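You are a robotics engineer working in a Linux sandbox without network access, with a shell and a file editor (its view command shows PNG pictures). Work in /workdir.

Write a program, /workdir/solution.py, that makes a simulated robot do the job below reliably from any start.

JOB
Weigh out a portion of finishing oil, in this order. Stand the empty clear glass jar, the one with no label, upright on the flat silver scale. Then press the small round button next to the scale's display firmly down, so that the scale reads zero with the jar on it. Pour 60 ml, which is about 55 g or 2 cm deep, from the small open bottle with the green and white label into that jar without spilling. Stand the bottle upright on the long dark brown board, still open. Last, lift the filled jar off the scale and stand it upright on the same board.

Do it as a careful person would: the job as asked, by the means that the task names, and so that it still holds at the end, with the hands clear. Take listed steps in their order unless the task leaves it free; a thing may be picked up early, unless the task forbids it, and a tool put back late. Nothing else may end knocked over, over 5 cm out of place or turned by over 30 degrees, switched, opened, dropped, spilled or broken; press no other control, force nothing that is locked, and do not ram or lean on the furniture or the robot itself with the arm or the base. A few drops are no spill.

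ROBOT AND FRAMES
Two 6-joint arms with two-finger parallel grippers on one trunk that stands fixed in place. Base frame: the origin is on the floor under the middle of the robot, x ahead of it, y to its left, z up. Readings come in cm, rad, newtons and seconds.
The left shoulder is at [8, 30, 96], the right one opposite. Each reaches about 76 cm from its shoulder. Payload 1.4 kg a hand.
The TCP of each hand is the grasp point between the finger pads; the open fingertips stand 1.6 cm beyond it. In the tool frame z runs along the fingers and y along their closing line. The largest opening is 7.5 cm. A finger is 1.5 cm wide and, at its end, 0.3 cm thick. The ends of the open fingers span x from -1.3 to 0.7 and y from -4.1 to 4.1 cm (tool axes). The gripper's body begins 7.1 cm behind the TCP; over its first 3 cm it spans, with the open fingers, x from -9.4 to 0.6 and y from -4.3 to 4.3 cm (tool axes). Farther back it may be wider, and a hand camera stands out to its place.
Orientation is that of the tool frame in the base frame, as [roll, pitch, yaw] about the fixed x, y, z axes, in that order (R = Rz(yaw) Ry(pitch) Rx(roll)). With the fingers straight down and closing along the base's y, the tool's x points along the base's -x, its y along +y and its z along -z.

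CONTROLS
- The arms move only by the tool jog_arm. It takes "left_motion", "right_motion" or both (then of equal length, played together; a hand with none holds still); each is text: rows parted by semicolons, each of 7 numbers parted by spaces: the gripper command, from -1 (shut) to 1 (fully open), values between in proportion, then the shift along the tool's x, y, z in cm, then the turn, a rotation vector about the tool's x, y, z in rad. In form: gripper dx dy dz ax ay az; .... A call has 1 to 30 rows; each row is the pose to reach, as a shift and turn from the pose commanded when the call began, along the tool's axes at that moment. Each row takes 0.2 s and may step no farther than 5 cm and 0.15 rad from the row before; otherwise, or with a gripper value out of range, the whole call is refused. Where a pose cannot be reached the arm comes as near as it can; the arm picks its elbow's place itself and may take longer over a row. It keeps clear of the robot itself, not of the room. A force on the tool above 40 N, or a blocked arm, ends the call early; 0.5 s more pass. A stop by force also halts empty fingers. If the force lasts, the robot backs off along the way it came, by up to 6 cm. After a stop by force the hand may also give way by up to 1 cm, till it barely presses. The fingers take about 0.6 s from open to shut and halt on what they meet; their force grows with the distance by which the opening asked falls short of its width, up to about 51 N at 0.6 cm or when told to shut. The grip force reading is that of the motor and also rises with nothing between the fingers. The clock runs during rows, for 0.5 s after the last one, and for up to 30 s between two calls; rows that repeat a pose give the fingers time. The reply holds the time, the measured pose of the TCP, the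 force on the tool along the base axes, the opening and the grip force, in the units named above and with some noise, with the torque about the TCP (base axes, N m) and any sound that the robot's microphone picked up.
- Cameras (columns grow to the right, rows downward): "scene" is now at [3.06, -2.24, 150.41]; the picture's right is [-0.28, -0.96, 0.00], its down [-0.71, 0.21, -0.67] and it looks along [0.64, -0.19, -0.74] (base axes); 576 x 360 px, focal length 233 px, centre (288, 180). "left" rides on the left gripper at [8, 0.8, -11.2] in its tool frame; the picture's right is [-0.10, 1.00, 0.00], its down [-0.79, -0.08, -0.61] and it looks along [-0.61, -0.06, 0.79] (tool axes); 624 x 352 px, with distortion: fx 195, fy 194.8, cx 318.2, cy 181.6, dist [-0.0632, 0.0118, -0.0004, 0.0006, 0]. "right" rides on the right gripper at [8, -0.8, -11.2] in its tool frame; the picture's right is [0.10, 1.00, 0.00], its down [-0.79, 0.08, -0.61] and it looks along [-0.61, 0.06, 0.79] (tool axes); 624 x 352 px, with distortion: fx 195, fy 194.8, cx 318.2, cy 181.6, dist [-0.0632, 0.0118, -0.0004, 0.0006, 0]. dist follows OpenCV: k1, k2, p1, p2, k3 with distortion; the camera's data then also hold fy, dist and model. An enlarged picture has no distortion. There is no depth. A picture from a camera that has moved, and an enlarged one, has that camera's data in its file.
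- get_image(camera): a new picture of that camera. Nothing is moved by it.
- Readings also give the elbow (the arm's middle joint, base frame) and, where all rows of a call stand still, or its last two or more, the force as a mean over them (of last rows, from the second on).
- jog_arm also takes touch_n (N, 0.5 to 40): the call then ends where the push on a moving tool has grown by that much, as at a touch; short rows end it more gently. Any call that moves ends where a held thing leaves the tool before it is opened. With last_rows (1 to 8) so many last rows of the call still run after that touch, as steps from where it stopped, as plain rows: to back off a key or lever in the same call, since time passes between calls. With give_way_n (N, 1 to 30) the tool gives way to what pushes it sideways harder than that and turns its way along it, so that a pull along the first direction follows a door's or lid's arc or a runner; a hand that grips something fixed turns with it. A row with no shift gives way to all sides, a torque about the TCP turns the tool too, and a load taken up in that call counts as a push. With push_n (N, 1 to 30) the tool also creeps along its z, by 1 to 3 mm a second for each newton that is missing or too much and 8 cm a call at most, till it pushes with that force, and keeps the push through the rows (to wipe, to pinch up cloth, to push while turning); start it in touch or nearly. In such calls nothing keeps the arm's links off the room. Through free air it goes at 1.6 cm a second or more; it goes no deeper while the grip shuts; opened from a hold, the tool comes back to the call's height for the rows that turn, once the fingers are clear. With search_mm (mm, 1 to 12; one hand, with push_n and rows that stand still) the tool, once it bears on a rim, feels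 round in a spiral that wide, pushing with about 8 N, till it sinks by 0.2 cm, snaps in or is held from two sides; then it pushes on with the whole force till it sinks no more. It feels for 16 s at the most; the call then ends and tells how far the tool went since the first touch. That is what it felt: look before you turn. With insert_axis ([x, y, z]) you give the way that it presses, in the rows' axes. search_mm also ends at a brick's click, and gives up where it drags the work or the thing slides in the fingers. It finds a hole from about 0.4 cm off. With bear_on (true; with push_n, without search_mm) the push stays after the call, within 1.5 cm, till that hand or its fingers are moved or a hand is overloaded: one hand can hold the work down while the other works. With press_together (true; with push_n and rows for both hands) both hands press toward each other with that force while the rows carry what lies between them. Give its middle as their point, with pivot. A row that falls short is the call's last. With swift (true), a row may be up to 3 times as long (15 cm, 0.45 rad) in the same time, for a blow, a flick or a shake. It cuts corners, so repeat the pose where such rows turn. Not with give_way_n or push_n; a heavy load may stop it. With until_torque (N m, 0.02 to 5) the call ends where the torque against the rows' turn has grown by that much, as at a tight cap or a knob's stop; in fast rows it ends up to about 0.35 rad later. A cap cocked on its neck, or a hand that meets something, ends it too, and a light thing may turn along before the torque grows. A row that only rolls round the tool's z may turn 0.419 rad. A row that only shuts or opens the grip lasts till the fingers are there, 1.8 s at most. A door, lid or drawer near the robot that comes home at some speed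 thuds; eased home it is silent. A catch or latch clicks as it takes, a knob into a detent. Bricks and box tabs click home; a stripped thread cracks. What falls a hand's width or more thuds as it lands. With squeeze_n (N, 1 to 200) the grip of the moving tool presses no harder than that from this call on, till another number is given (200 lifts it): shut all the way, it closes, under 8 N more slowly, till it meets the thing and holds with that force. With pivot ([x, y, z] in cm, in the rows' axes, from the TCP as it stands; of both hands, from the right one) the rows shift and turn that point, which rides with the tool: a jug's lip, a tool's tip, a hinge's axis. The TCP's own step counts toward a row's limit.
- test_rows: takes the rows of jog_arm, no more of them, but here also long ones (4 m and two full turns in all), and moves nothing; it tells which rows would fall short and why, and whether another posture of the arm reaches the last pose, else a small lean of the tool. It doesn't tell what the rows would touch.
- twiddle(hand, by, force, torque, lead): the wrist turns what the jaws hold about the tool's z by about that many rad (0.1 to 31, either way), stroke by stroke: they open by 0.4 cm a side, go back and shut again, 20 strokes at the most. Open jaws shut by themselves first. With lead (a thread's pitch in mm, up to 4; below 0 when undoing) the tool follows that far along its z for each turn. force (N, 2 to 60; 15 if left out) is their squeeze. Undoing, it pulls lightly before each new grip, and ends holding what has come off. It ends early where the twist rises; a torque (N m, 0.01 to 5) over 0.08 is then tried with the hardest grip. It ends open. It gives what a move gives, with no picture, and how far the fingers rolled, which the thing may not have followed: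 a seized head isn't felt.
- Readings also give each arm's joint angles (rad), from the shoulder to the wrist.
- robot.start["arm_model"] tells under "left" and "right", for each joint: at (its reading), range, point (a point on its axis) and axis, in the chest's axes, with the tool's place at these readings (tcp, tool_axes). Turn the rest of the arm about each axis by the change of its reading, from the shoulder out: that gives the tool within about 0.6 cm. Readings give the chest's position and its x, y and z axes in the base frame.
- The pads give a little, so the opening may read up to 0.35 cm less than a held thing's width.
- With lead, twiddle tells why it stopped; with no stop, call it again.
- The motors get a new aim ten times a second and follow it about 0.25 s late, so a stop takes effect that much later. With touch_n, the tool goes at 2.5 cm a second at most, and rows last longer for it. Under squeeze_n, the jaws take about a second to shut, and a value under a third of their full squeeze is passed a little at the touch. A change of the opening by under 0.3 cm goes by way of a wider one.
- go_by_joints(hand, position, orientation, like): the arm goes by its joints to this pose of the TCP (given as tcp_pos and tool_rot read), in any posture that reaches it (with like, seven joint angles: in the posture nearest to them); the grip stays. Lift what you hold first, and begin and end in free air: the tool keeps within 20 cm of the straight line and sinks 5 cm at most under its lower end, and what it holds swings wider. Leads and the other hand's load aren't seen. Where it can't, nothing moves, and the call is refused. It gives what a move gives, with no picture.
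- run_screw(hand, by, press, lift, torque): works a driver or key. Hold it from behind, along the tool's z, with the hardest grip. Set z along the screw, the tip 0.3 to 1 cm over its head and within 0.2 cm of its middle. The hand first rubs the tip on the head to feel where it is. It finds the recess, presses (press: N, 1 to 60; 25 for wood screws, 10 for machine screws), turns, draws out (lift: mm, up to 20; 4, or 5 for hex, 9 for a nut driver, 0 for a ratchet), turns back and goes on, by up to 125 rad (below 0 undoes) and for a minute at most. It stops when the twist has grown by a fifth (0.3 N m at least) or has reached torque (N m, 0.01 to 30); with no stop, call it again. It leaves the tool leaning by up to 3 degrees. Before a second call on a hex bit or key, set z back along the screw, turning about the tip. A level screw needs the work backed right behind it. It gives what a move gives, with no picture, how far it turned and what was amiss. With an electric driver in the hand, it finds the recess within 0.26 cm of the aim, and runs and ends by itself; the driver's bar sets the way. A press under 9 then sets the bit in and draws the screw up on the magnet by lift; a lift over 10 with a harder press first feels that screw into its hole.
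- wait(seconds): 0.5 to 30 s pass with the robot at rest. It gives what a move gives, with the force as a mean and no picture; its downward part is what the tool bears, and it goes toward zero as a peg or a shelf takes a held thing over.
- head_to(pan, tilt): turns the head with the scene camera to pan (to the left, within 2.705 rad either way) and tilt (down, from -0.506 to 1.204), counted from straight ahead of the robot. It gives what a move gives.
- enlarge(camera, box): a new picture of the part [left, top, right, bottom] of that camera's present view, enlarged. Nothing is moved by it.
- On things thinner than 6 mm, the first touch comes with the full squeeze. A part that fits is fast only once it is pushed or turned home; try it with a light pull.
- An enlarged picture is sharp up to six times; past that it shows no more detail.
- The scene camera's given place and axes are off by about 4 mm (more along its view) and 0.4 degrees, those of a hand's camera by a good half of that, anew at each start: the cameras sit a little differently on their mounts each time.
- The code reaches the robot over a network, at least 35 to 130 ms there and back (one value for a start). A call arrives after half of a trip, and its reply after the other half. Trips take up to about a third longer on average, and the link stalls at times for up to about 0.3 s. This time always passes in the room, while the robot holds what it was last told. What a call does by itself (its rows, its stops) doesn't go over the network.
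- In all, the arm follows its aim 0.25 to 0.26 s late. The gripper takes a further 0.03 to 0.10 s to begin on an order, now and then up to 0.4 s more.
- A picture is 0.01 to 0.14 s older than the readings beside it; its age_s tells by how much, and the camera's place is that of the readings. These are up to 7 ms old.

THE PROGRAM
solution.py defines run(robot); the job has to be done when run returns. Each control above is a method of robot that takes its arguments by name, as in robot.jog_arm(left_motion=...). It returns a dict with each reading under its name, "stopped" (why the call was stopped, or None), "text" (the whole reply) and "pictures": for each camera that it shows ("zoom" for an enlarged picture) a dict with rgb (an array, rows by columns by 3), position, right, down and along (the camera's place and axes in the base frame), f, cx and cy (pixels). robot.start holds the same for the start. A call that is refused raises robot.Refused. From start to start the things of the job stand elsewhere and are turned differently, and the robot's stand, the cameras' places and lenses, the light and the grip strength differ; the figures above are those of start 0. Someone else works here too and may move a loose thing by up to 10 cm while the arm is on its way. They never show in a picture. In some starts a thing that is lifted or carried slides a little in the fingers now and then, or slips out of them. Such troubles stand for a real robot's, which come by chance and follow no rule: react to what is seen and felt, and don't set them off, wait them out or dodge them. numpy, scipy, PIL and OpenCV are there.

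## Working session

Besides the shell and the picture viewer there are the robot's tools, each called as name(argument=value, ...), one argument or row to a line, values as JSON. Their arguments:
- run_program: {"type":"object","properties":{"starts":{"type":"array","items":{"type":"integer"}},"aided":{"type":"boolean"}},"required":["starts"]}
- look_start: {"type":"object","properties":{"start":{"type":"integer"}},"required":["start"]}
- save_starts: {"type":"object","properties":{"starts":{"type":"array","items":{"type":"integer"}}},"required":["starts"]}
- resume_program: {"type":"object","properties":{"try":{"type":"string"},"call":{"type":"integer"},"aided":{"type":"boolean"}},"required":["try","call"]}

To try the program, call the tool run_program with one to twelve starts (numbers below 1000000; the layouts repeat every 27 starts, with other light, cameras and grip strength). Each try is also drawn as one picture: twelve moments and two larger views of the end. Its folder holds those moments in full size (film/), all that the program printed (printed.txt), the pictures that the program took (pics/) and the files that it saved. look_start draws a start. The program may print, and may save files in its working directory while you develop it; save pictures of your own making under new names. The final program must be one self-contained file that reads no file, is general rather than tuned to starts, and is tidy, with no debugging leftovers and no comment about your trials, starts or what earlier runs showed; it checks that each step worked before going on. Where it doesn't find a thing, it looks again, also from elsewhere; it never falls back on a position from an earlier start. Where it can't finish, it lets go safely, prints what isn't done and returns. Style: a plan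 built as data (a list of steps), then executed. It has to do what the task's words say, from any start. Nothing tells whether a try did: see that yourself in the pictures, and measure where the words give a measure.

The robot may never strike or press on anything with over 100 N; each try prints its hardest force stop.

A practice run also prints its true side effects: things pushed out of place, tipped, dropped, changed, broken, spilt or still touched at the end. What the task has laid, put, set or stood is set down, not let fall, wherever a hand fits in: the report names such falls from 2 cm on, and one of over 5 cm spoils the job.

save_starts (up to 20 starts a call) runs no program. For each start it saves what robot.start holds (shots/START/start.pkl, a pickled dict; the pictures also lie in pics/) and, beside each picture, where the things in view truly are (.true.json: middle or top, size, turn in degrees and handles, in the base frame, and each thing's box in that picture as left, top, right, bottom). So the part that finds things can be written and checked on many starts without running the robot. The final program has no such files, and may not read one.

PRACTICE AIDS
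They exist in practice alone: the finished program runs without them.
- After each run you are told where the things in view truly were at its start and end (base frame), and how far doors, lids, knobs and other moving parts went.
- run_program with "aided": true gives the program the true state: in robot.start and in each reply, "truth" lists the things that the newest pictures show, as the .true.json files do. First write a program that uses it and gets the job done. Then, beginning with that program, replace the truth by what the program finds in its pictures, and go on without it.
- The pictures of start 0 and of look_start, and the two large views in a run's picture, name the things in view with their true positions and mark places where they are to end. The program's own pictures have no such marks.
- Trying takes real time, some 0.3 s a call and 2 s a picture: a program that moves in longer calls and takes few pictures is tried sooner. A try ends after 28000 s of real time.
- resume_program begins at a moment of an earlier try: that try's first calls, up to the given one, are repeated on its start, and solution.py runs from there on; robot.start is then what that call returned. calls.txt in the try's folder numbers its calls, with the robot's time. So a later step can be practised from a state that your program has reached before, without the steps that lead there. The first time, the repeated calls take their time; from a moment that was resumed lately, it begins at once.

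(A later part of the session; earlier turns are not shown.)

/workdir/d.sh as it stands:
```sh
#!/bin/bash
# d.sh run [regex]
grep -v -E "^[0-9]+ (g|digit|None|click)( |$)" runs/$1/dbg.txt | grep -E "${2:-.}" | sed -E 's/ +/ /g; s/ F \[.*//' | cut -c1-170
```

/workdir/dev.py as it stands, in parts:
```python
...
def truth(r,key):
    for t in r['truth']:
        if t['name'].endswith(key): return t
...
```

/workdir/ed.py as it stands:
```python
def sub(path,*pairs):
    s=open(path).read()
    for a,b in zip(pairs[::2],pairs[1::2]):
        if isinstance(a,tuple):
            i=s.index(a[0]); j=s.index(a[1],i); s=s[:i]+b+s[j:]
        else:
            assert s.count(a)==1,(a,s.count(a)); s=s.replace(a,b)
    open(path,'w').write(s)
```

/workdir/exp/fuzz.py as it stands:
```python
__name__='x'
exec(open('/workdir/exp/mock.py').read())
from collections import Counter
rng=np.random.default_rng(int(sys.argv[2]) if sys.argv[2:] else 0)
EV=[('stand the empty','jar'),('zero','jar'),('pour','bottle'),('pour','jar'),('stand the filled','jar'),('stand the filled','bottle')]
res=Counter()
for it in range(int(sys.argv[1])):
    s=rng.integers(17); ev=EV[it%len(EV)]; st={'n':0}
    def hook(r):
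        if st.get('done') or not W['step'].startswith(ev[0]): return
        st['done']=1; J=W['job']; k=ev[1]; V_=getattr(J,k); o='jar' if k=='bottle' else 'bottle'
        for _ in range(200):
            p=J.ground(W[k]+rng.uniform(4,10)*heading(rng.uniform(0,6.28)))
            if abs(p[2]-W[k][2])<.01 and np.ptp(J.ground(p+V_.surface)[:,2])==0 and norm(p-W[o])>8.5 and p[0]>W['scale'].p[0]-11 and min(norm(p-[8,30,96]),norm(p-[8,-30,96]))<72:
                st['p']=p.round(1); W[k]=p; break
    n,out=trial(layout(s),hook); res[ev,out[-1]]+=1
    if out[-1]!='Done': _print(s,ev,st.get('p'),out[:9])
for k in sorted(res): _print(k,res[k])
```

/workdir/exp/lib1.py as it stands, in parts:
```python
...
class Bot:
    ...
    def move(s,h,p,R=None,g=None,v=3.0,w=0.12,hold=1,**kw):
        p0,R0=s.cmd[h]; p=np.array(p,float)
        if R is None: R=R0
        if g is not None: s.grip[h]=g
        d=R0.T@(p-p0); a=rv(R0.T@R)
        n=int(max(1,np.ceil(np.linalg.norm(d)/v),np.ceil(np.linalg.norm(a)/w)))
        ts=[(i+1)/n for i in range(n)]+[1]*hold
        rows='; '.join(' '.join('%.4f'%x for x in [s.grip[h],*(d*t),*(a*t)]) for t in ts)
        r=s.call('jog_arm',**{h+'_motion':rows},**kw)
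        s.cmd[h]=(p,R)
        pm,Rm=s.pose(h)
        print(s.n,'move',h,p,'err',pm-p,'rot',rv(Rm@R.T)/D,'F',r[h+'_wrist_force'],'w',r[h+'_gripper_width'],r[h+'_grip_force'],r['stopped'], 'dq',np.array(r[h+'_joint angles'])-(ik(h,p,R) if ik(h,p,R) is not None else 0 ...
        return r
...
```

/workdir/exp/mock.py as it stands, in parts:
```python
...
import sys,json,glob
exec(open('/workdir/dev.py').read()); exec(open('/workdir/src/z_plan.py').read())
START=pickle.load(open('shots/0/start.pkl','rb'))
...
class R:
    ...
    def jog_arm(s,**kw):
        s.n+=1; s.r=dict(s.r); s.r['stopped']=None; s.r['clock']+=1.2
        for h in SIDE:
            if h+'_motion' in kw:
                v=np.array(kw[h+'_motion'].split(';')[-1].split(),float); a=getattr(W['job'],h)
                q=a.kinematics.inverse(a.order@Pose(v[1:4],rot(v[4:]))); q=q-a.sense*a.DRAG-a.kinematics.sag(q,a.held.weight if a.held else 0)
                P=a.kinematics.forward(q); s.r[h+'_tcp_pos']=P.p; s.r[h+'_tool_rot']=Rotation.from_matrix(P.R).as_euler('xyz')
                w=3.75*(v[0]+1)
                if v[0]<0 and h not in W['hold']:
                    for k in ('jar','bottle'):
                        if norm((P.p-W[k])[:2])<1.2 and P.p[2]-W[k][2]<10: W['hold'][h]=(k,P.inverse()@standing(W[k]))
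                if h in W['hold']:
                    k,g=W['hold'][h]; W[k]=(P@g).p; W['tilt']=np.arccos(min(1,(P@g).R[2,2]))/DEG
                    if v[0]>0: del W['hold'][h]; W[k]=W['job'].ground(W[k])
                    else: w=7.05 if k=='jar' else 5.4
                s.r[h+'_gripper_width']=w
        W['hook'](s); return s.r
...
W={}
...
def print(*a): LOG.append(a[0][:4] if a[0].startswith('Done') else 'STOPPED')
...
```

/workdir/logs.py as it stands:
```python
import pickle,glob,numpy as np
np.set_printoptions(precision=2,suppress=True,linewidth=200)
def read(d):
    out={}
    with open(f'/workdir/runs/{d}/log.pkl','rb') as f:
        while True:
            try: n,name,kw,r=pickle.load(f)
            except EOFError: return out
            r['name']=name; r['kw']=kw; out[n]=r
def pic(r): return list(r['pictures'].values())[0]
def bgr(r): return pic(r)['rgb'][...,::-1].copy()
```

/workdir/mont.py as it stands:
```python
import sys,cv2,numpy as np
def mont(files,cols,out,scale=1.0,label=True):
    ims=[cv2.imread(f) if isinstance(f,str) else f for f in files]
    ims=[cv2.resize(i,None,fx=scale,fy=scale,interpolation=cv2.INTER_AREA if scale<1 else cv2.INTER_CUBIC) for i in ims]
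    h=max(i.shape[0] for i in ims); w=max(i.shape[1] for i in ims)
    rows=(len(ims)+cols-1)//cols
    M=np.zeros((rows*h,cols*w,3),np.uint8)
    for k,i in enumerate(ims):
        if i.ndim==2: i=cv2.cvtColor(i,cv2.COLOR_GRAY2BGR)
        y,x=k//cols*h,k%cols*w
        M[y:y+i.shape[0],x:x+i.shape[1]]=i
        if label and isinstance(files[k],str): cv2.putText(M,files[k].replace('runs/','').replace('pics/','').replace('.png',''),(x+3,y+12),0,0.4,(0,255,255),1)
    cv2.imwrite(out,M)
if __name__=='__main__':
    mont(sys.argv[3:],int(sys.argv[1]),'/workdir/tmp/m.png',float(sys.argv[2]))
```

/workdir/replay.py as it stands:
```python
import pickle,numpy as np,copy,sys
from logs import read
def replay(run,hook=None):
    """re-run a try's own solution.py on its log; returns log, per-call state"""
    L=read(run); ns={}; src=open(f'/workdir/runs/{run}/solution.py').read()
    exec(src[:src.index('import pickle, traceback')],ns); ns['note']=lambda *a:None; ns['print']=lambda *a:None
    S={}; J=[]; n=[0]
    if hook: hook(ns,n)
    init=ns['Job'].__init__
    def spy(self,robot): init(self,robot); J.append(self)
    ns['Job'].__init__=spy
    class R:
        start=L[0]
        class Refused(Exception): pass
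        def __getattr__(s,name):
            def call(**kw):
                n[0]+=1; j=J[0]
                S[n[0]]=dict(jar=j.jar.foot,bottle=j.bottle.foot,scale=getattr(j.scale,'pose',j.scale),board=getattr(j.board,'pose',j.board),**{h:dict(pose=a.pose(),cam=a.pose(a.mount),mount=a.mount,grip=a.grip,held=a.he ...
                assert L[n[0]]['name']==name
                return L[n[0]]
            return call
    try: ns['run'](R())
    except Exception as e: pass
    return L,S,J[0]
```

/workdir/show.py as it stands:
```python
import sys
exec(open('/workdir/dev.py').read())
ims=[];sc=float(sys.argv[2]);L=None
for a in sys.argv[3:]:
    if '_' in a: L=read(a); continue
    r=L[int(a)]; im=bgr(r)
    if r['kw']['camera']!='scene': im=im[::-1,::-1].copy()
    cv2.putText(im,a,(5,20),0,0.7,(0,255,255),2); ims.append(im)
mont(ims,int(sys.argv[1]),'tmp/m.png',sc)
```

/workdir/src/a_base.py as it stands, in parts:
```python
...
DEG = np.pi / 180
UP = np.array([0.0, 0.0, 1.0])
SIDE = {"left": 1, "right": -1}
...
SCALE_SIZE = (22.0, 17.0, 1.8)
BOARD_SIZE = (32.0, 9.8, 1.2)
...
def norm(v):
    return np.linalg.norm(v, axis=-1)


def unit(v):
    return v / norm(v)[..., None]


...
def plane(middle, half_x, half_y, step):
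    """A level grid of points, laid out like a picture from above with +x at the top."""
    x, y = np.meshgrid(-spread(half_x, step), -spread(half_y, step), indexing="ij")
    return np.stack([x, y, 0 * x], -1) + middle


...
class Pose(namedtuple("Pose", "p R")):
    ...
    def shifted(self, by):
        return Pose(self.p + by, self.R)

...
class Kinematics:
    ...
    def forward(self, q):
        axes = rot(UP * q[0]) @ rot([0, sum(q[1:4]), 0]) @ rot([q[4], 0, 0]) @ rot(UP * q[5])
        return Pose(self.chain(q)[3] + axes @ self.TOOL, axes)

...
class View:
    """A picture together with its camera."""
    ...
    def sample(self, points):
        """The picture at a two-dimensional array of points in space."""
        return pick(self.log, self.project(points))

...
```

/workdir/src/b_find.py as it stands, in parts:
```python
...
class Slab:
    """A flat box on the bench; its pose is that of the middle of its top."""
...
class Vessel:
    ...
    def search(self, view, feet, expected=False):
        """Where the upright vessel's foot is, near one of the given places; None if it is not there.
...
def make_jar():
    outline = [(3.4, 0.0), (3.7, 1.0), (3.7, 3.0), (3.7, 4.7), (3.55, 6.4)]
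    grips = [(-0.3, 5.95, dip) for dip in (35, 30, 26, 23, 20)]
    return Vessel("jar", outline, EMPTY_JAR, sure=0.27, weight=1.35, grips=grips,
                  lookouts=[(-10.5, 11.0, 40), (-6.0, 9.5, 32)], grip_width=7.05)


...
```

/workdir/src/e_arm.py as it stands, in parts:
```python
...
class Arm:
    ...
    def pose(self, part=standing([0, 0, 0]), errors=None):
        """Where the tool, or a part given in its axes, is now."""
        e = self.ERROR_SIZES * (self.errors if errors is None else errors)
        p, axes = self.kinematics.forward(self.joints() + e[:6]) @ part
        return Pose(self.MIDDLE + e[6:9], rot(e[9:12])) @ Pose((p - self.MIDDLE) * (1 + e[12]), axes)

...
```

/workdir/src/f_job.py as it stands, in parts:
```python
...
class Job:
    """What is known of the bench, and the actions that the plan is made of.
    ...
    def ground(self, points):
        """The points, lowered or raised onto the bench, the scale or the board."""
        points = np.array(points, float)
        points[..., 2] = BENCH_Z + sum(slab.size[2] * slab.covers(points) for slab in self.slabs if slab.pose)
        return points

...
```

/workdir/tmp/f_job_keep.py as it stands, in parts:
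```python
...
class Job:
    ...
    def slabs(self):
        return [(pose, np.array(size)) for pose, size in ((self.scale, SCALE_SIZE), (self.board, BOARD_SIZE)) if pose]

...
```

```bash
cd /workdir && python3 - <<'E'
from ed import sub
sub('exp/mock.py',"P=a.kinematics.forward(q); ","P=a.kinematics.forward(q)\n                if h in W['hold']: f=(P@W['hold'][h][1]).p; P=P.shifted(UP*max(0,W['job'].ground(f)[2]-f[2]))\n                ")
E
python3 exp/mock.py | cut -c1-120 | tail -3; (python3 exp/fuzz.py 300 1 > tmp/fuzz.txt 2>&1 &)
```

```text
14 92 ['rj:d35t0', 's0', 'lb:d20t0', 'roll20', 's0', 'lj:d26t0', 's-0', 'Done']
15 92 ['rj:d35t-0', 's0', 'lb:d20t0', 'roll40', 's0', 'lj:d35t0', 's0', 'Done']
16 92 ['rj:d35t0', 's-0', 'lb:d20t0', 'roll30', 's0', 'lj:d30t0', 's0', 'Done']
```

run_program(
  starts=[9,11,13,15,16,28,32,33],
  aided=true,
)

```text
start 9: the program ran to its end; ended at 248 s after 204 calls; force stops 0; side effects: none; picture: runs/014_start9/film.png
truly, at the start (base frame, cm): clean spare jar middle [48.5, -36.5, 91.2], turned -157.0 degrees; bench scale pan top [53.3, -11.0, 89.8], turned -90.0 degrees; bench scale tare button middle [42.9, -16.5, 89.9], slid to -0.0 (shut 0.0, open 0.2); linseed oil bottle middle [43.6, 2.6, 95.9], turned 122.0 degrees; walnut board middle [49.6, 18.5, 88.6], turned -171.0 degrees; lid middle [45.0, 29.0, 88.8], turned -90.0 degrees; vice screw bar middle [31.5, -75.0, 92.6], turned to 0.0 degrees (shut 0.0, open 200.0); vice jaw middle [39.0, -75.0, 95.0], slid to 0.0 (shut 0.0, open 8.0); scoop drawer middle [56.6, 29.8, 72.3], slid to 0.0 (shut 0.0, open 33.0); wax drawer middle [56.6, -57.7, 72.3], slid to 0.0 (shut 0.0, open 33.0); pasteboard care card middle [65.5, -75.0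, 88.0], turned -86.0 degrees
truly, at the end (base frame, cm): clean spare jar middle [46.1, 17.4, 92.4], turned -113.0 degrees; bench scale pan top [53.3, -11.0, 89.8], turned -90.0 degrees; bench scale tare button middle [42.9, -16.5, 89.9], slid to -0.0 (shut 0.0, open 0.2); linseed oil bottle middle [57.1, 19.3, 97.1], turned 150.0 degrees; walnut board middle [49.6, 18.5, 88.6], turned -171.0 degrees; vice jaw middle [39.0, -75.0, 95.0], slid to 0.0 (shut 0.0, open 8.0); vice screw bar middle [31.5, -75.0, 92.6], turned to 0.0 degrees (shut 0.0, open 200.0); lid middle [45.0, 29.0, 88.8], turned -90.0 degrees; pasteboard care card middle [65.5, -75.0, 88.0], turned -86.0 degrees; wax drawer middle [56.6, -57.7, 72.3], slid to 0.0 (shut 0.0, open 33.0)
truly, parts that move: bench scale tare button slides from 0 (shut) to 2 (open) mm: -0 at the start, -0 to 2 on the way, -0 at the end; vice screw bar turns from 0 (shut) to 200 (open) degrees: 0 at the start, 0 to 0 on the way, 0 at the end; vice jaw slides from 0 (shut) to 80 (open) mm: 0 at the start, 0 to 0 on the way, 0 at the end; scoop drawer slides from 0 (shut) to 330 (open) mm: 0 at the start, 0 to 0 on the way, 0 at the end; wax drawer slides from 0 (shut) to 330 (open) mm: 0 at the start, 0 to 0 on the way, 0 at the end; spoon drawer slides from 0 (shut) to 330 (open) mm: 0 at the start, 0 to 0 on the way, 0 at the end; abrasives drawer slides from 0 (shut) to 330 (open) mm: 0 at the start, 0 to 0 on the way, 0 at the end; dial turns from 0 (shut) to 355 (open) degrees: 0 at the start, 0 to 0 on the way, 0 at the end
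Done, with 55 g of oil in the jar.

start 11: the program ran to its end; ended at 279 s after 224 calls; force stops 0; side effects: none; picture: runs/014_start11/film.png
truly, at the start (base frame, cm): clean spare jar middle [55.2, -28.2, 91.2], turned 105.0 degrees; bench scale pan top [58.3, -6.0, 89.8], turned -90.0 degrees; bench scale tare button middle [47.9, -11.5, 89.9], slid to -0.0 (shut 0.0, open 0.2); linseed oil bottle middle [60.2, 11.3, 95.9], turned 83.0 degrees; walnut board middle [64.5, 23.7, 88.6], turned 171.0 degrees; lid middle [50.0, 34.0, 88.8], turned -90.0 degrees; scoop drawer middle [61.6, 34.8, 72.3], slid to 0.0 (shut 0.0, open 33.0); bench scale middle [56.5, -6.0, 88.9], turned -90.0 degrees; abrasives drawer middle [61.6, -12.7, 72.3], slid to 0.0 (shut 0.0, open 33.0); wax drawer middle [61.6, -52.7, 72.3], slid to 0.0 (shut 0.0, open 33.0); bare ash butter board middle [76.5, -15.5, 88.6], turned 0.0 degrees; finished stirring paddle middle [83.0, -27.1, 88.6], turned 0.0 degrees
truly, at the end (base frame, cm): clean spare jar middle [58.5, 24.1, 92.4], turned 154.0 degrees; bench scale pan top [58.3, -6.0, 89.8], turned -90.0 degrees; linseed oil bottle middle [70.3, 22.6, 97.1], turned 95.0 degrees; walnut board middle [64.5, 23.7, 88.6], turned 171.0 degrees; vice jaw middle [44.0, -70.0, 95.0], slid to 0.0 (shut 0.0, open 8.0); vice screw bar middle [36.5, -70.0, 92.6], turned to 0.0 degrees (shut 0.0, open 200.0); lid middle [50.0, 34.0, 88.8], turned -90.0 degrees; pasteboard care card middle [70.5, -70.0, 88.0], turned -86.0 degrees
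truly, parts that move: bench scale tare button slides from 0 (shut) to 2 (open) mm: -0 at the start, -0 to 2 on the way, -0 at the end; scoop drawer slides from 0 (shut) to 330 (open) mm: 0 at the start, 0 to 0 on the way, 0 at the end; abrasives drawer slides from 0 (shut) to 330 (open) mm: 0 at the start, 0 to 0 on the way, 0 at the end; wax drawer slides from 0 (shut) to 330 (open) mm: 0 at the start, 0 to 0 on the way, 0 at the end; vice jaw slides from 0 (shut) to 80 (open) mm: 0 at the start, 0 to 0 on the way, 0 at the end; vice screw bar turns from 0 (shut) to 200 (open) degrees: 0 at the start, 0 to 0 on the way, 0 at the end; spoon drawer slides from 0 (shut) to 330 (open) mm: 0 at the start, 0 to 0 on the way, 0 at the end; dial turns from 0 (shut) to 355 (open) degrees: 0 at the start, 0 to 0 on the way, 0 at the end
Done, with 55 g of oil in the jar.

start 13: the program ran to its end; ended at 253 s after 217 calls; force stops 0; side effects: none; picture: runs/014_start13/film.png
truly, at the start (base frame, cm): clean spare jar middle [67.3, -27.0, 91.2], turned 25.0 degrees; bench scale pan top [63.3, -6.0, 89.8], turned -90.0 degrees; bench scale tare button middle [52.9, -11.5, 89.9], slid to -0.0 (shut 0.0, open 0.2); linseed oil bottle middle [53.0, 9.0, 95.9], turned 65.0 degrees; walnut board middle [68.8, 19.6, 88.6], turned -180.0 degrees; scoop drawer middle [66.6, 34.8, 72.3], slid to 0.0 (shut 0.0, open 33.0); bench scale middle [61.5, -6.0, 88.9], turned -90.0 degrees; abrasives drawer middle [66.6, -12.7, 72.3], slid to 0.0 (shut 0.0, open 33.0); wax drawer middle [66.6, -52.7, 72.3], slid to 0.0 (shut 0.0, open 33.0); vice jaw middle [49.0, -70.0, 95.0], slid to 0.0 (shut 0.0, open 8.0); bare ash butter board middle [81.5, -15.5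, 88.6], turned 0.0 degrees
truly, at the end (base frame, cm): clean spare jar middle [62.9, 19.3, 92.4], turned 67.0 degrees; bench scale pan top [63.3, -6.0, 89.8], turned -90.0 degrees; linseed oil bottle middle [74.7, 19.3, 97.1], turned 81.0 degrees; walnut board middle [68.8, 19.6, 88.6], turned -180.0 degrees; vice screw bar middle [41.5, -70.0, 92.6], turned to 0.0 degrees (shut 0.0, open 200.0); vice jaw middle [49.0, -70.0, 95.0], slid to 0.0 (shut 0.0, open 8.0); lid middle [55.0, 34.0, 88.8], turned -90.0 degrees
truly, parts that move: bench scale tare button slides from 0 (shut) to 2 (open) mm: -0 at the start, -0 to 2 on the way, -0 at the end; scoop drawer slides from 0 (shut) to 330 (open) mm: 0 at the start, 0 to 0 on the way, 0 at the end; abrasives drawer slides from 0 (shut) to 330 (open) mm: 0 at the start, 0 to 0 on the way, 0 at the end; wax drawer slides from 0 (shut) to 330 (open) mm: 0 at the start, 0 to 0 on the way, 0 at the end; vice jaw slides from 0 (shut) to 80 (open) mm: 0 at the start, 0 to 0 on the way, 0 at the end; vice screw bar turns from 0 (shut) to 200 (open) degrees: 0 at the start, 0 to 0 on the way, 0 at the end
Done, with 56 g of oil in the jar.

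start 15: the program ran to its end; ended at 240 s after 205 calls; force stops 0; side effects: none; picture: runs/014_start15/film.png
truly, at the start (base frame, cm): clean spare jar middle [48.4, -28.3, 91.2], turned 33.0 degrees; bench scale pan top [53.3, -6.0, 89.8], turned -90.0 degrees; bench scale tare button middle [42.9, -11.5, 89.9], slid to -0.0 (shut 0.0, open 0.2); linseed oil bottle middle [45.0, 7.2, 95.9], turned 96.0 degrees; walnut board middle [59.8, 19.8, 88.6], turned -2.0 degrees; scoop drawer middle [56.6, 34.8, 72.3], slid to 0.0 (shut 0.0, open 33.0); bench scale middle [51.5, -6.0, 88.9], turned -90.0 degrees; abrasives drawer middle [56.6, -12.7, 72.3], slid to 0.0 (shut 0.0, open 33.0); wax drawer middle [56.6, -52.7, 72.3], slid to 0.0 (shut 0.0, open 33.0); bare ash butter board middle [71.5, -15.5, 88.6], turned 0.0 degrees
truly, at the end (base frame, cm): clean spare jar middle [54.0, 19.6, 92.4], turned 84.0 degrees; bench scale pan top [53.3, -6.0, 89.8], turned -90.0 degrees; bench scale tare button middle [42.9, -11.5, 89.9], slid to -0.0 (shut 0.0, open 0.2); linseed oil bottle middle [66.0, 19.3, 97.1], turned 117.0 degrees; walnut board middle [59.8, 19.8, 88.6], turned -3.0 degrees; vice jaw middle [39.0, -70.0, 95.0], slid to 0.0 (shut 0.0, open 8.0); vice screw bar middle [31.5, -70.0, 92.6], turned to 0.0 degrees (shut 0.0, open 200.0); lid middle [45.0, 34.0, 88.8], turned -90.0 degrees; pasteboard care card middle [65.5, -70.0, 88.0], turned -86.0 degrees; wax drawer middle [56.6, -52.7, 72.3], slid to 0.0 (shut 0.0, open 33.0); scoop drawer middle [56.6, 34.8, 72.3], slid to 0.0 (shut 0.0, open 33.0)
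truly, parts that move: bench scale tare button slides from 0 (shut) to 2 (open) mm: -0 at the start, -0 to 2 on the way, -0 at the end; scoop drawer slides from 0 (shut) to 330 (open) mm: 0 at the start, 0 to 0 on the way, 0 at the end; abrasives drawer slides from 0 (shut) to 330 (open) mm: 0 at the start, 0 to 0 on the way, 0 at the end; wax drawer slides from 0 (shut) to 330 (open) mm: 0 at the start, 0 to 0 on the way, 0 at the end; vice jaw slides from 0 (shut) to 80 (open) mm: 0 at the start, 0 to 0 on the way, 0 at the end; vice screw bar turns from 0 (shut) to 200 (open) degrees: 0 at the start, 0 to 0 on the way, 0 at the end; spoon drawer slides from 0 (shut) to 330 (open) mm: 0 at the start, 0 to 0 on the way, 0 at the end; dial turns from 0 (shut) to 355 (open) degrees: 0 at the start, 0 to 0 on the way, 0 at the end
Done, with 56 g of oil in the jar.

start 16: the program ran to its end; ended at 252 s after 209 calls; force stops 0; side effects: none; picture: runs/014_start16/film.png
truly, at the start (base frame, cm): clean spare jar middle [56.0, -23.3, 91.2], turned 50.0 degrees; bench scale pan top [63.3, -6.0, 89.8], turned -90.0 degrees; bench scale tare button middle [52.9, -11.5, 89.9], slid to -0.0 (shut 0.0, open 0.2); linseed oil bottle middle [59.9, 6.8, 95.9], turned 91.0 degrees; walnut board middle [67.8, 20.1, 88.6], turned 176.0 degrees; scoop drawer middle [66.6, 34.8, 72.3], slid to 0.0 (shut 0.0, open 33.0); bench scale middle [61.5, -6.0, 88.9], turned -90.0 degrees; abrasives drawer middle [66.6, -12.7, 72.3], slid to 0.0 (shut 0.0, open 33.0); wax drawer middle [66.6, -52.7, 72.3], slid to 0.0 (shut 0.0, open 33.0); bare ash butter board middle [81.5, -15.5, 88.6], turned 0.0 degrees
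truly, at the end (base frame, cm): clean spare jar middle [62.2, 20.1, 92.4], turned 89.0 degrees; bench scale pan top [63.3, -6.0, 89.8], turned -90.0 degrees; linseed oil bottle middle [73.7, 19.4, 97.1], turned 101.0 degrees; walnut board middle [67.8, 20.1, 88.6], turned 176.0 degrees; vice screw bar middle [41.5, -70.0, 92.6], turned to 0.0 degrees (shut 0.0, open 200.0); vice jaw middle [49.0, -70.0, 95.0], slid to 0.0 (shut 0.0, open 8.0); lid middle [55.0, 34.0, 88.8], turned -90.0 degrees
truly, parts that move: bench scale tare button slides from 0 (shut) to 2 (open) mm: -0 at the start, -0 to 2 on the way, -0 at the end; scoop drawer slides from 0 (shut) to 330 (open) mm: 0 at the start, 0 to 0 on the way, 0 at the end; abrasives drawer slides from 0 (shut) to 330 (open) mm: 0 at the start, 0 to 0 on the way, 0 at the end; wax drawer slides from 0 (shut) to 330 (open) mm: 0 at the start, 0 to 0 on the way, 0 at the end; vice screw bar turns from 0 (shut) to 200 (open) degrees: 0 at the start, 0 to 0 on the way, 0 at the end; vice jaw slides from 0 (shut) to 80 (open) mm: 0 at the start, 0 to 0 on the way, 0 at the end
Done, with 54 g of oil in the jar.

start 28: the program ran to its end; ended at 251 s after 218 calls; force stops 0; side effects: none; picture: runs/014_start28/film.png
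truly, at the start (base frame, cm): clean spare jar middle [59.5, -41.5, 91.2], turned 1.0 degrees; bench scale pan top [63.3, -16.0, 89.8], turned -90.0 degrees; bench scale tare button middle [52.9, -21.5, 89.9], slid to -0.0 (shut 0.0, open 0.2); linseed oil bottle middle [68.8, -1.2, 95.9], turned 116.0 degrees; walnut board middle [74.0, 12.6, 88.6], turned -12.0 degrees; lid middle [55.0, 24.0, 88.8], turned -90.0 degrees; vice screw bar middle [41.5, -80.0, 92.6], turned to 0.0 degrees (shut 0.0, open 200.0); scoop drawer middle [66.6, 24.8, 72.3], slid to 0.0 (shut 0.0, open 33.0); vice jaw middle [49.0, -80.0, 95.0], slid to 0.0 (shut 0.0, open 8.0); wax drawer middle [66.6, -62.7, 72.3], slid to 0.0 (shut 0.0, open 33.0)
truly, at the end (base frame, cm): clean spare jar middle [64.1, 14.2, 92.4], turned 54.0 degrees; bench scale pan top [63.3, -16.0, 89.8], turned -90.0 degrees; linseed oil bottle middle [75.1, 12.9, 97.1], turned 139.0 degrees; walnut board middle [74.0, 12.6, 88.6], turned -12.0 degrees; vice screw bar middle [41.5, -80.0, 92.6], turned to 0.0 degrees (shut 0.0, open 200.0); vice jaw middle [49.0, -80.0, 95.0], slid to 0.0 (shut 0.0, open 8.0); lid middle [55.0, 24.0, 88.8], turned -90.0 degrees
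truly, parts that move: bench scale tare button slides from 0 (shut) to 2 (open) mm: -0 at the start, -0 to 2 on the way, -0 at the end; vice screw bar turns from 0 (shut) to 200 (open) degrees: 0 at the start, 0 to 0 on the way, 0 at the end; scoop drawer slides from 0 (shut) to 330 (open) mm: 0 at the start, 0 to 0 on the way, 0 at the end; vice jaw slides from 0 (shut) to 80 (open) mm: 0 at the start, 0 to 0 on the way, 0 at the end; wax drawer slides from 0 (shut) to 330 (open) mm: 0 at the start, 0 to 0 on the way, 0 at the end; spoon drawer slides from 0 (shut) to 330 (open) mm: 0 at the start, 0 to 0 on the way, 0 at the end; abrasives drawer slides from 0 (shut) to 330 (open) mm: 0 at the start, 0 to 0 on the way, 0 at the end
Done, with 56 g of oil in the jar.

start 32: the program ran to its end; ended at 253 s after 226 calls; force stops 0; side effects: none; picture: runs/014_start32/film.png
truly, at the start (base frame, cm): clean spare jar middle [60.1, -38.1, 91.2], turned 10.0 degrees; bench scale pan top [63.3, -11.0, 89.8], turned -90.0 degrees; bench scale tare button middle [52.9, -16.5, 89.9], slid to -0.0 (shut 0.0, open 0.2); linseed oil bottle middle [62.3, 2.7, 95.9], turned -94.0 degrees; walnut board middle [66.8, 17.0, 88.6], turned 8.0 degrees; lid middle [55.0, 29.0, 88.8], turned -90.0 degrees; vice screw bar middle [41.5, -75.0, 92.6], turned to 0.0 degrees (shut 0.0, open 200.0); vice jaw middle [49.0, -75.0, 95.0], slid to 0.0 (shut 0.0, open 8.0); scoop drawer middle [66.6, 29.8, 72.3], slid to 0.0 (shut 0.0, open 33.0); wax drawer middle [66.6, -57.7, 72.3], slid to 0.0 (shut 0.0, open 33.0)
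truly, at the end (base frame, cm): clean spare jar middle [61.1, 16.0, 92.4], turned 63.0 degrees; bench scale pan top [63.3, -11.0, 89.8], turned -90.0 degrees; linseed oil bottle middle [72.7, 17.7, 97.1], turned -78.0 degrees; walnut board middle [66.8, 17.0, 88.6], turned 8.0 degrees; vice screw bar middle [41.5, -75.0, 92.6], turned to 0.0 degrees (shut 0.0, open 200.0); vice jaw middle [49.0, -75.0, 95.0], slid to 0.0 (shut 0.0, open 8.0); lid middle [55.0, 29.0, 88.8], turned -90.0 degrees
truly, parts that move: bench scale tare button slides from 0 (shut) to 2 (open) mm: -0 at the start, -0 to 2 on the way, -0 at the end; vice screw bar turns from 0 (shut) to 200 (open) degrees: 0 at the start, 0 to 0 on the way, 0 at the end; vice jaw slides from 0 (shut) to 80 (open) mm: 0 at the start, 0 to 0 on the way, 0 at the end; scoop drawer slides from 0 (shut) to 330 (open) mm: 0 at the start, 0 to 0 on the way, 0 at the end; wax drawer slides from 0 (shut) to 330 (open) mm: 0 at the start, 0 to 0 on the way, 0 at the end; spoon drawer slides from 0 (shut) to 330 (open) mm: 0 at the start, 0 to 0 on the way, 0 at the end; abrasives drawer slides from 0 (shut) to 330 (open) mm: 0 at the start, 0 to 0 on the way, 0 at the end
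Done, with 54 g of oil in the jar.

start 33: the program ran to its end; ended at 251 s after 208 calls; force stops 0; side effects: none; picture: runs/014_start33/film.png
truly, at the start (base frame, cm): clean spare jar middle [51.1, -31.1, 91.2], turned -59.0 degrees; bench scale pan top [58.3, -11.0, 89.8], turned -90.0 degrees; linseed oil bottle middle [50.1, 4.2, 95.9], turned 126.0 degrees; walnut board middle [56.8, 15.7, 88.6], turned 178.0 degrees; lid middle [50.0, 29.0, 88.8], turned -90.0 degrees; scoop drawer middle [61.6, 29.8, 72.3], slid to 0.0 (shut 0.0, open 33.0); bench scale middle [56.5, -11.0, 88.9], turned -90.0 degrees; abrasives drawer middle [61.6, -17.7, 72.3], slid to 0.0 (shut 0.0, open 33.0); wax drawer middle [61.6, -57.7, 72.3], slid to 0.0 (shut 0.0, open 33.0)
truly, at the end (base frame, cm): clean spare jar middle [51.8, 15.5, 92.4], turned -20.0 degrees; bench scale pan top [58.3, -11.0, 89.8], turned -90.0 degrees; bench scale tare button middle [47.9, -16.5, 89.9], slid to -0.0 (shut 0.0, open 0.2); linseed oil bottle middle [63.0, 15.3, 97.1], turned 142.0 degrees; walnut board middle [56.8, 15.7, 88.6], turned 178.0 degrees; vice jaw middle [44.0, -75.0, 95.0], slid to 0.0 (shut 0.0, open 8.0); vice screw bar middle [36.5, -75.0, 92.6], turned to 0.0 degrees (shut 0.0, open 200.0); lid middle [50.0, 29.0, 88.8], turned -90.0 degrees
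truly, parts that move: scoop drawer slides from 0 (shut) to 330 (open) mm: 0 at the start, 0 to 0 on the way, 0 at the end; abrasives drawer slides from 0 (shut) to 330 (open) mm: 0 at the start, 0 to 0 on the way, 0 at the end; wax drawer slides from 0 (shut) to 330 (open) mm: 0 at the start, 0 to 0 on the way, 0 at the end; vice jaw slides from 0 (shut) to 80 (open) mm: 0 at the start, 0 to 0 on the way, 0 at the end; vice screw bar turns from 0 (shut) to 200 (open) degrees: 0 at the start, 0 to 0 on the way, 0 at the end; bench scale tare button slides from 0 (shut) to 2 (open) mm: -0 at the start, -0 to 2 on the way, -0 at the end; spoon drawer slides from 0 (shut) to 330 (open) mm: 0 at the start, 0 to 0 on the way, 0 at the end
Done, with 55 g of oil in the jar.
```

```bash
cd /workdir && cat > exp/report.py <<'E'
import re
exec(open('/workdir/dev.py').read())
for run in sys.argv[1:]:
    T=open(f'runs/{run}/dbg.txt').read().splitlines(); L=read(run); o=[]
    for l in T:
        w=l.split(); 
        if len(w)<2 or not w[0].isdigit(): continue
        n=int(w[0])
        if w[1]=='search': o.append(f"{w[2][0]}{L[n]['kw'].get('camera','?')[0]}{float(w[-1])*100:.0f}")
        if w[1]=='TROUBLE': o.append(f"\n   !{n} "+' '.join(w[2:])[:110]+'\n  ')
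        if w[1]=='STEP' and o and o[-1]!='|': o.append('|')
        if w[1]=='HEARD': o.append(w[2])
    print(run,*o)
    g=[float(l.split()[2]) for l in T if re.match(r'\d+ g ',l)]; bare=[float(l.split()[-1]) for l in T if ' bare ' in l]
    dg=[[float(x) for x in re.findall(r'-?[\d.]+',l.split('[')[1])] for l in T if ' digit ' in l]; dg=np.array(dg); ok=dg[:,1]>=.72
    s=f"   g>={min(g)} digit>={dg[ok,1].min()} gap>={(dg[ok,1]-dg[ok,0]).min():.2f} blank<={dg[~ok,1].max()} none={sum(' grams None' in l for l in T)} bare<={max(bare)} btn={[l.split()[2] for l in T if re.match(r'[0-9]+ button 0',l)]}"
    if 'truth' in L[0]:
        _,S,J=replay(run)
        def pos(n,k,d=-1):
            while n in L and not truth(L[n],k): n+=d
            return np.array(truth(L[n],k)['centre']) if n in L else np.zeros(3)
        for n in range(2,max(S)):
            for h in SIDE:
                a,b=S[n][h]['held'],S[n+1][h]['held']
                if b and not a:
                    m=max(int(l.split()[0]) for l in T if ' seen ' in l and int(l.split()[0])<n); s+=f" {b[0]}push{norm(pos(n+1,b)-pos(m,b)):.1f}"
                if a and not b: d=pos(n+2,a,1)-pos(n-1,a); s+=f" rel{norm(d[:2]):.1f}/{d[2]:.1f}"
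    F=max((norm(np.array(r[h+'_wrist_force'])),n) for n,r in L.items() for h in SIDE if h+'_wrist_force' in r)
    print(s,f"F{F[0]:.0f}@{F[1]}")
E
python3 exp/report.py $(ls runs | grep ^014); cat tmp/fuzz.txt | cut -c1-220
```

```text
014_start11 js40 bs47 | js46 bs47 jr57 jr59 
   !48 the right arm was stopped: stopped in row 9 (right hand): the held thing left the tool; the commanded pose is 
   | js46 bs46 jr58 jr35 js55 | jr4 js50 click jr48 | bs45 bl86 bl87 jr48 jr49 jr43 | bs55 | js43 bs55 jl56 jl44 js39 | js38 bs55
   g>=0.83 digit>=0.88 gap>=0.13 blank<=0.42 none=0 bare<=0.05 btn=['0.85'] jpush0.1 rel0.0/0.0 jpush0.1 rel0.0/0.0 bpush0.1 rel0.1/0.0 jpush0.1 rel0.0/0.0 F16@156
014_start13 js50 bs54 | js59 bs53 jr49 jr35 js58 | jr4 js56 click jr40 | bs57 bl83 bl86 jr33 jr33 jr33 | bs68 | js47 bs68 jl57 jl57 js44 | js44 bs68
   g>=0.82 digit>=0.88 gap>=0.11 blank<=0.56 none=0 bare<=0.03 btn=['0.87'] jpush0.1 rel0.1/-0.1 bpush0.1 rel0.1/0.0 jpush0.3 rel0.1/-0.1 F13@79
014_start15 js44 bs47 | js48 bs47 jr59 jr39 js45 | jr4 js41 click jr44 | bs47 bl77 bl86 jr45 jr47 jr45 | bs61 | js50 bs62 jl58 jl62 js49 | js52 bs62
   g>=0.84 digit>=0.89 gap>=0.12 blank<=0.53 none=0 bare<=0.06 btn=['0.81'] jpush0.1 rel0.0/-0.1 bpush0.1 rel0.2/0.0 jpush0.1 rel0.1/-0.1 F11@74
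014_start16 js50 bs71 | js57 bs68 jr58 jr53 js52 | jr5 js50 click jr43 | bs68 bl86 bl93 jr37 jr41 jr40 | bs70 | js51 bs71 jl62 jl62 js50 | js51 bs69
   g>=0.81 digit>=0.85 gap>=0.11 blank<=0.3 none=0 bare<=0.03 btn=['0.83'] jpush0.2 rel0.1/-0.1 bpush0.1 rel0.3/-0.1 jpush0.3 rel0.0/0.0 F11@80
014_start28 js33 bs56 | js37 bs58 jr47 jr27 js37 | jr11 js34 click jr21 | bs57 bl77 bl85 jr23 jr21 jr22 | bs57 | js42 bs56 jl57 jl55 js49 | js47 bs53
   g>=0.83 digit>=0.87 gap>=0.12 blank<=0.27 none=0 bare<=0.01 btn=['0.82'] jpush0.1 rel0.0/-0.1 bpush0.0 rel1.2/-0.1 jpush0.1 rel0.1/-0.1 F16@90
014_start32 js59 bs71 | js59 bs71 jr58 jr14 js15 
   !41 the jar is no longer where it was
   | js19 js59 bs71 jr61 jr35 js50 | jr6 js51 click jr47 | bs75 bl78 bl91 jr45 jr45 jr44 | bs71 | js63 bs71 jl58 jl53 js59 | js57 bs66
   g>=0.85 digit>=0.87 gap>=0.15 blank<=0.28 none=0 bare<=0.06 btn=['0.82'] jpush0.1 rel0.1/-0.1 bpush0.1 rel0.2/0.0 jpush0.2 rel0.1/-0.1 F13@100
014_start33 js51 bs56 | js58 bs56 jr63 jr33 js52 | jr3 js45 click jr49 | bs53 bl69 bl78 jr47 jr47 jr48 | bs70 | js45 bs69 jl61 jl55 js42 | js41 bs69
   g>=0.82 digit>=0.87 gap>=0.13 blank<=0.44 none=0 bare<=0.02 btn=['0.84'] jpush0.1 rel0.1/-0.1 bpush0.1 rel0.2/0.0 jpush0.4 rel0.1/-0.1 F18@113
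014_start9 js55 bs55 | js59 bs54 jr56 jr32 js54 | jr3 js55 click jr54 | bs54 bl64 bl80 jr50 jr47 jr50 | bs61 | js45 bs61 jl61 jl54 js42 | js41 bs61
   g>=0.82 digit>=0.87 gap>=0.14 blank<=0.29 none=0 bare<=0.04 btn=['0.84'] jpush0.1 rel0.1/-0.1 bpush0.0 rel0.2/-0.1 jpush0.3 rel0.1/-0.1 F15@118
(('pour', 'bottle'), 'Done') 50
(('pour', 'jar'), 'Done') 50
(('stand the empty', 'jar'), 'Done') 50
(('stand the filled', 'bottle'), 'Done') 50
(('stand the filled', 'jar'), 'Done') 50
(('zero', 'jar'), 'Done') 50
```

```bash
cd /workdir && bash d.sh 014_start28 'go |set down|stands|POURED' | awk '$1>160 && $1<182'; python3 - <<'E'
exec(open('/workdir/dev.py').read())
L,S,J=replay('014_start28')
for n in range(160,182):
    t=truth(L[n],'bottle')
    if t and L[n]['name']=='jog_arm': print(n,t['centre'],t.get('tilt'),L[n].get('left_gripper_width'),L[n].get('left_wrist_force'),L[n]['left_joint angles'][:4])
T=open('runs/014_start28/dbg.txt').read().splitlines(); print([l.split()[0] for l in T if 'search jar' in l])
T=open('runs/014_start32/dbg.txt').read().splitlines(); print([l for l in T if 'search jar' in l][:8])
E
```

```text
161 go left [ 65.49 -1.05 100.08] off [ 0.01 -0.01 -0.07] [ 0.19 -0.3 -0.17] w 5.44
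162 POURED 56
163 set down [73.8 12.48 89.2 ] 0.0
164 go left [74.27 12.51 99.88] off [-0.03 -0.07 -0.3 ] [ 0.05 0.52 -0.19] w 5.44
166 go left [74.27 12.51 97.98] off [-0.08 0.02 -0.37] [-0.19 0.74 0.38] w 5.44
167 go left [74.27 12.51 97.63] off [-0.02 0. -0.1 ] [ 0.14 -0.08 -0.1 ] w 5.44
168 go left [74.27 12.51 97.28] off [ 0.03 -0. 0.2 ] [-0.14 -0.3 -0.02] w 5.44
169 go left [74.27 12.51 96.93] off [ 0.23 -0.05 0.43] [-0.31 -1.28 0.08] w 5.44
170 go left [74.27 12.51 96.58] off [ 0.34 -0.05 0.76] [-0.49 -2.06 -0.09] w 5.44
173 go left [ 66.31 14.58 102.14] off [ 0.03 -0.13 0.18] [-0.33 -1.31 -0.2 ] w 7.52
174 go left [ 37. 52. 110.] off [ 0.09 0.13 -0.1 ] [-0.33 0.26 0.15] w 7.52
175 go right [ 37. -52. 110.] off [0.07 0.01 0.16] [ 0.04 -0.32 0.24] w 0.0
176 stands [75.03 12.88 89.2 ] [0.6 0.52 0. ]
181 go left [ 53.14 -6.78 100.8 ] off [ 0.02 -0.03 -0.21] [ 0.32 -0.36 0.27] w 7.52
161 [64.9, -1.4, 99.8] 0 5.44 [4.4, -3.0, -1.3] [0.475, 0.799, 0.0, 1.082]
164 [73.8, 12.2, 99.4] 1 5.44 [-6.2, 2.1, -2.7] [0.271, 1.002, 0.0, 0.724]
166 [73.7, 12.3, 97.3] 1 5.44 [8.4, -3.4, -0.1] [0.271, 0.991, 0.0, 0.822]
167 [73.8, 12.3, 97.1] 0 5.44 [15.1, -4.1, -0.4] [0.269, 0.984, 0.0, 0.85]
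168 [73.8, 12.3, 97.2] 0 5.44 [6.7, -2.5, 0.1] [0.269, 0.984, 0.0, 0.857]
169 [74.0, 12.2, 97.1] 1 5.44 [4.0, -1.7, 1.9] [0.271, 0.984, 0.0, 0.873]
170 [74.1, 12.2, 97.2] 2 5.44 [-1.7, 0.8, 0.5] [0.269, 0.983, 0.0, 0.892]
172 [75.1, 12.9, 97.1] 0 7.52 [-0.2, 0.1, 0.0] [0.271, 0.981, 0.0, 0.892]
173 [75.1, 12.9, 97.1] 0 7.52 [5.3, -1.7, -0.1] [0.272, 0.543, 0.0, 1.461]
174 [75.1, 12.9, 97.1] 0 7.52 [-2.5, -2.5, -3.3] [-0.62, -0.218, 0.0, 1.78]
175 [75.1, 12.9, 97.1] 0 7.52 [-2.0, -2.8, -2.8] [-0.621, -0.218, 0.0, 1.78]
181 [75.1, 12.9, 97.1] 0 7.52 [-6.3, 5.0, -2.5] [0.691, 0.719, 0.0, 0.941]
['11', '34', '38', '40', '67', '72', '73', '80', '96', '98', '100', '179', '183', '185', '214', '217']
['11 search jar [ 59.62 -37.7   88.  ] 0.59', '34 search jar [ 59.62 -37.7   88.  ] 0.59', '38 search jar [ 59.58 -37.58  88.  ] 0.58', '40 search jar [ 59.52 -36.6   88.  ] 0.14', '41 search jar [ 54.08 -40.76  88.  ] 0.15', '47 search jar [ 54.08 -41.76  88.  ] 0.19', '53 search jar [ 53.5  -41.94  88.  ] 0.59', '57 search jar [ 53.38 -41.86  88.  ] 0.61']
```

```bash
cd /workdir && python3 show.py 3 0.85 014_start28 34 73 80 40 100 014_start9 $(bash d.sh 014_start9 'search jar' | sed -n 8p | cut -d' ' -f1)
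```

```text
(no output)
```

View /workdir/tmp/m.png

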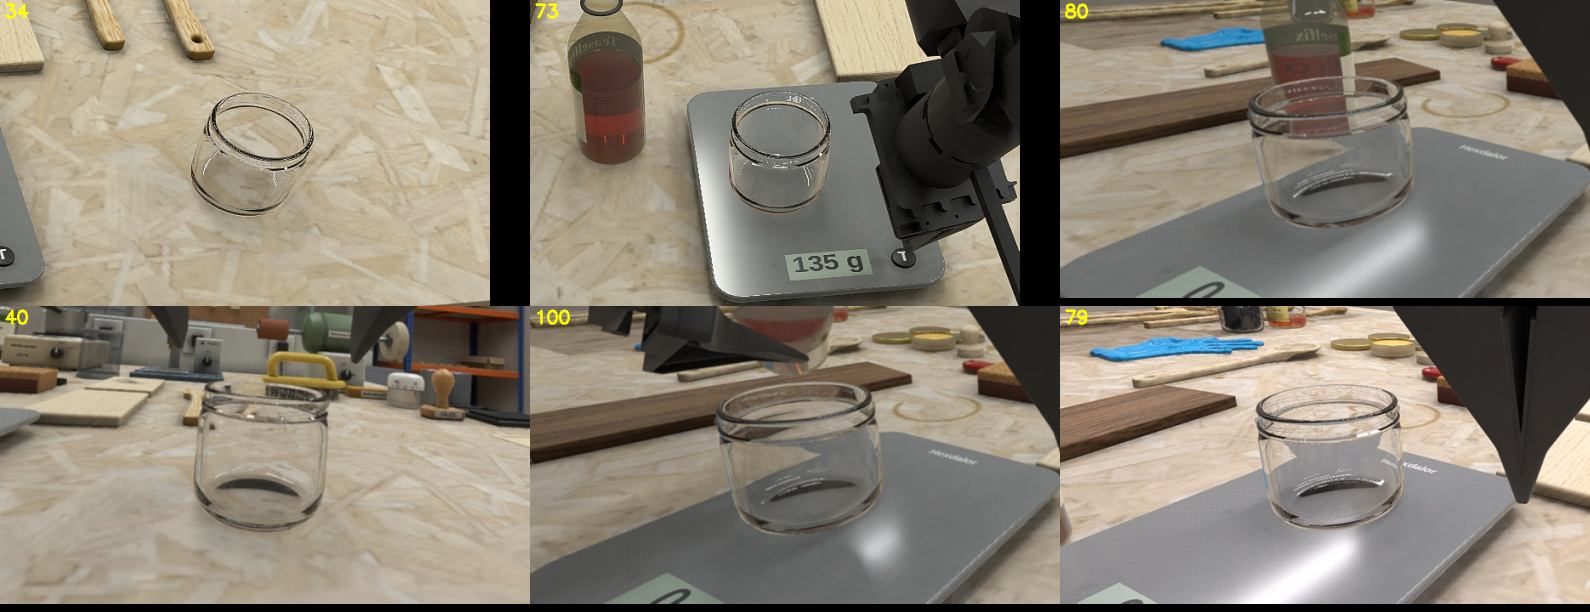

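```bash
cd /workdir && cat > exp/mkset.py <<'E'
exec(open('/workdir/dev.py').read())
import os
os.makedirs('tmp/set',exist_ok=True)
for run in sys.argv[1:]:
    out=[]
    def hook(ns,n):
        se=ns['Vessel'].search
        def s(self,view,*a,**k):
            r=se(self,view,*a,**k); d=dict(view.__dict__); d['pose']=tuple(view.pose); d['log']=d['log'].astype(np.float16); out.append([n[0],self.name,d,r,self.foot,len(self.marks)]); return r
        ns['Vessel'].search=s
    L,S,J=replay(run,hook)
    if run=='013_start9': out=[o for o in out if o[0]<184]
    for o in out:
        t=next(truth(L[m],o[1]) for m in range(o[0],-1,-1) if truth(L[m],o[1])); o.append(np.array(t['centre'])-UP*t['size'][2]/2); o.append(L[o[0]]['kw']['camera'])
    off=np.median([o[3]-o[6] for o in out if o[1]=='jar' and o[7]=='scene' and o[3] is not None],0)
    pickle.dump((tuple(S[15]['scale']),tuple(S[15]['board']),[dict(n=o[0],name=o[1],view=o[2],prior=o[4],true=o[6]+off,cam=o[7],filled=o[1]=='jar' and o[5]!=out[0][5]) for o in out]),open(f'tmp/set/{run}.pkl','wb'))
E
python3 exp/mkset.py $(ls runs | grep -E '^01[34]') ; cat > exp/jarset.py <<'E'
exec(open('/workdir/dev.py').read())
N=[]
def note(*a): N.append(a)
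def load(f):
    sc,bd,D=pickle.load(open(f,'rb')); J=Job.__new__(Job); J.slabs=[Slab('s',SCALE_SIZE,None),Slab('b',BOARD_SIZE,None)]; J.slabs[0].pose=Pose(*sc); J.slabs[1].pose=Pose(*bd)
    for d in D:
        v=View.__new__(View); v.__dict__.update(d.pop('view')); v.pose=Pose(*v.pose); v.log=v.log.astype(np.float32); d['v']=v; d['J']=J; d['run']=f[8:-4]; d['t']=J.ground(d['true'])
    return D
def empties():
    for f in sorted(glob.glob('tmp/set/*.pkl')):
        for d in load(f):
            if d['name']=='jar' and not d.get('filled') and not (d['run'][:3] in('009','010') and d['n']>100) and abs(d['t'][2]-89.2)>.1 and (d['cam']=='scene' or d['run']>'012'):
                d['kind']='S' if d['v'].size[0]>1000 else 's' if d['cam']=='scene' else (lambda h:'w' if d['t'][2]>89 and h>12 else 'x' if d['t'][2]>89 else 'f' if h>10.5 else 'n')(d['v'].pose.p[2]-d['t'][2])
                if d['kind']!='x': yield d
E
python3 - <<'E'
exec(open('/workdir/exp/jarset.py').read())
V=make_jar(); acc={}
for d in empties():
    v=d['v']; V.search(v,plane(d['t'],.0,.0,.3)); p=N[-1][2]
    side=unit(np.cross(UP,v.pose.p-p)); F=np.stack([np.cross(side,UP),side,UP])
    a,z=np.meshgrid(np.arange(-180,180,1.0)*DEG,np.arange(7.4,-0.6,-0.025))
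    P=p+np.stack([3.35*np.cos(a),3.35*np.sin(a),z],-1)@F
    g=v.sample(P)[...,1]; g=g-cv2.GaussianBlur(g,(0,0),12)
    acc.setdefault((d['kind'],d['t'][2]>89),[]).append(g)
ims=[]
for k in sorted(acc):
    im=cv2.cvtColor((128+300*np.median(acc[k],0)).clip(0,255).astype(np.uint8),cv2.COLOR_GRAY2BGR); im=cv2.resize(im,(540,320)); cv2.putText(im,f"{k[0]} {int(k[1])} n={len(acc[k])}",(5,200),0,0.6,(0,255,255),1)
    for z in range(8): cv2.line(im,(0,int((7.4-z)*40)),(8,int((7.4-z)*40)),(0,0,255))
    for a in range(0,360,30): cv2.line(im,(int(a*1.5),0),(int(a*1.5),6+6*(a%90==0)),(0,0,255))
    ims.append(im)
mont(ims,3,'tmp/m.png',1)
E
```

```text
(no output)
```

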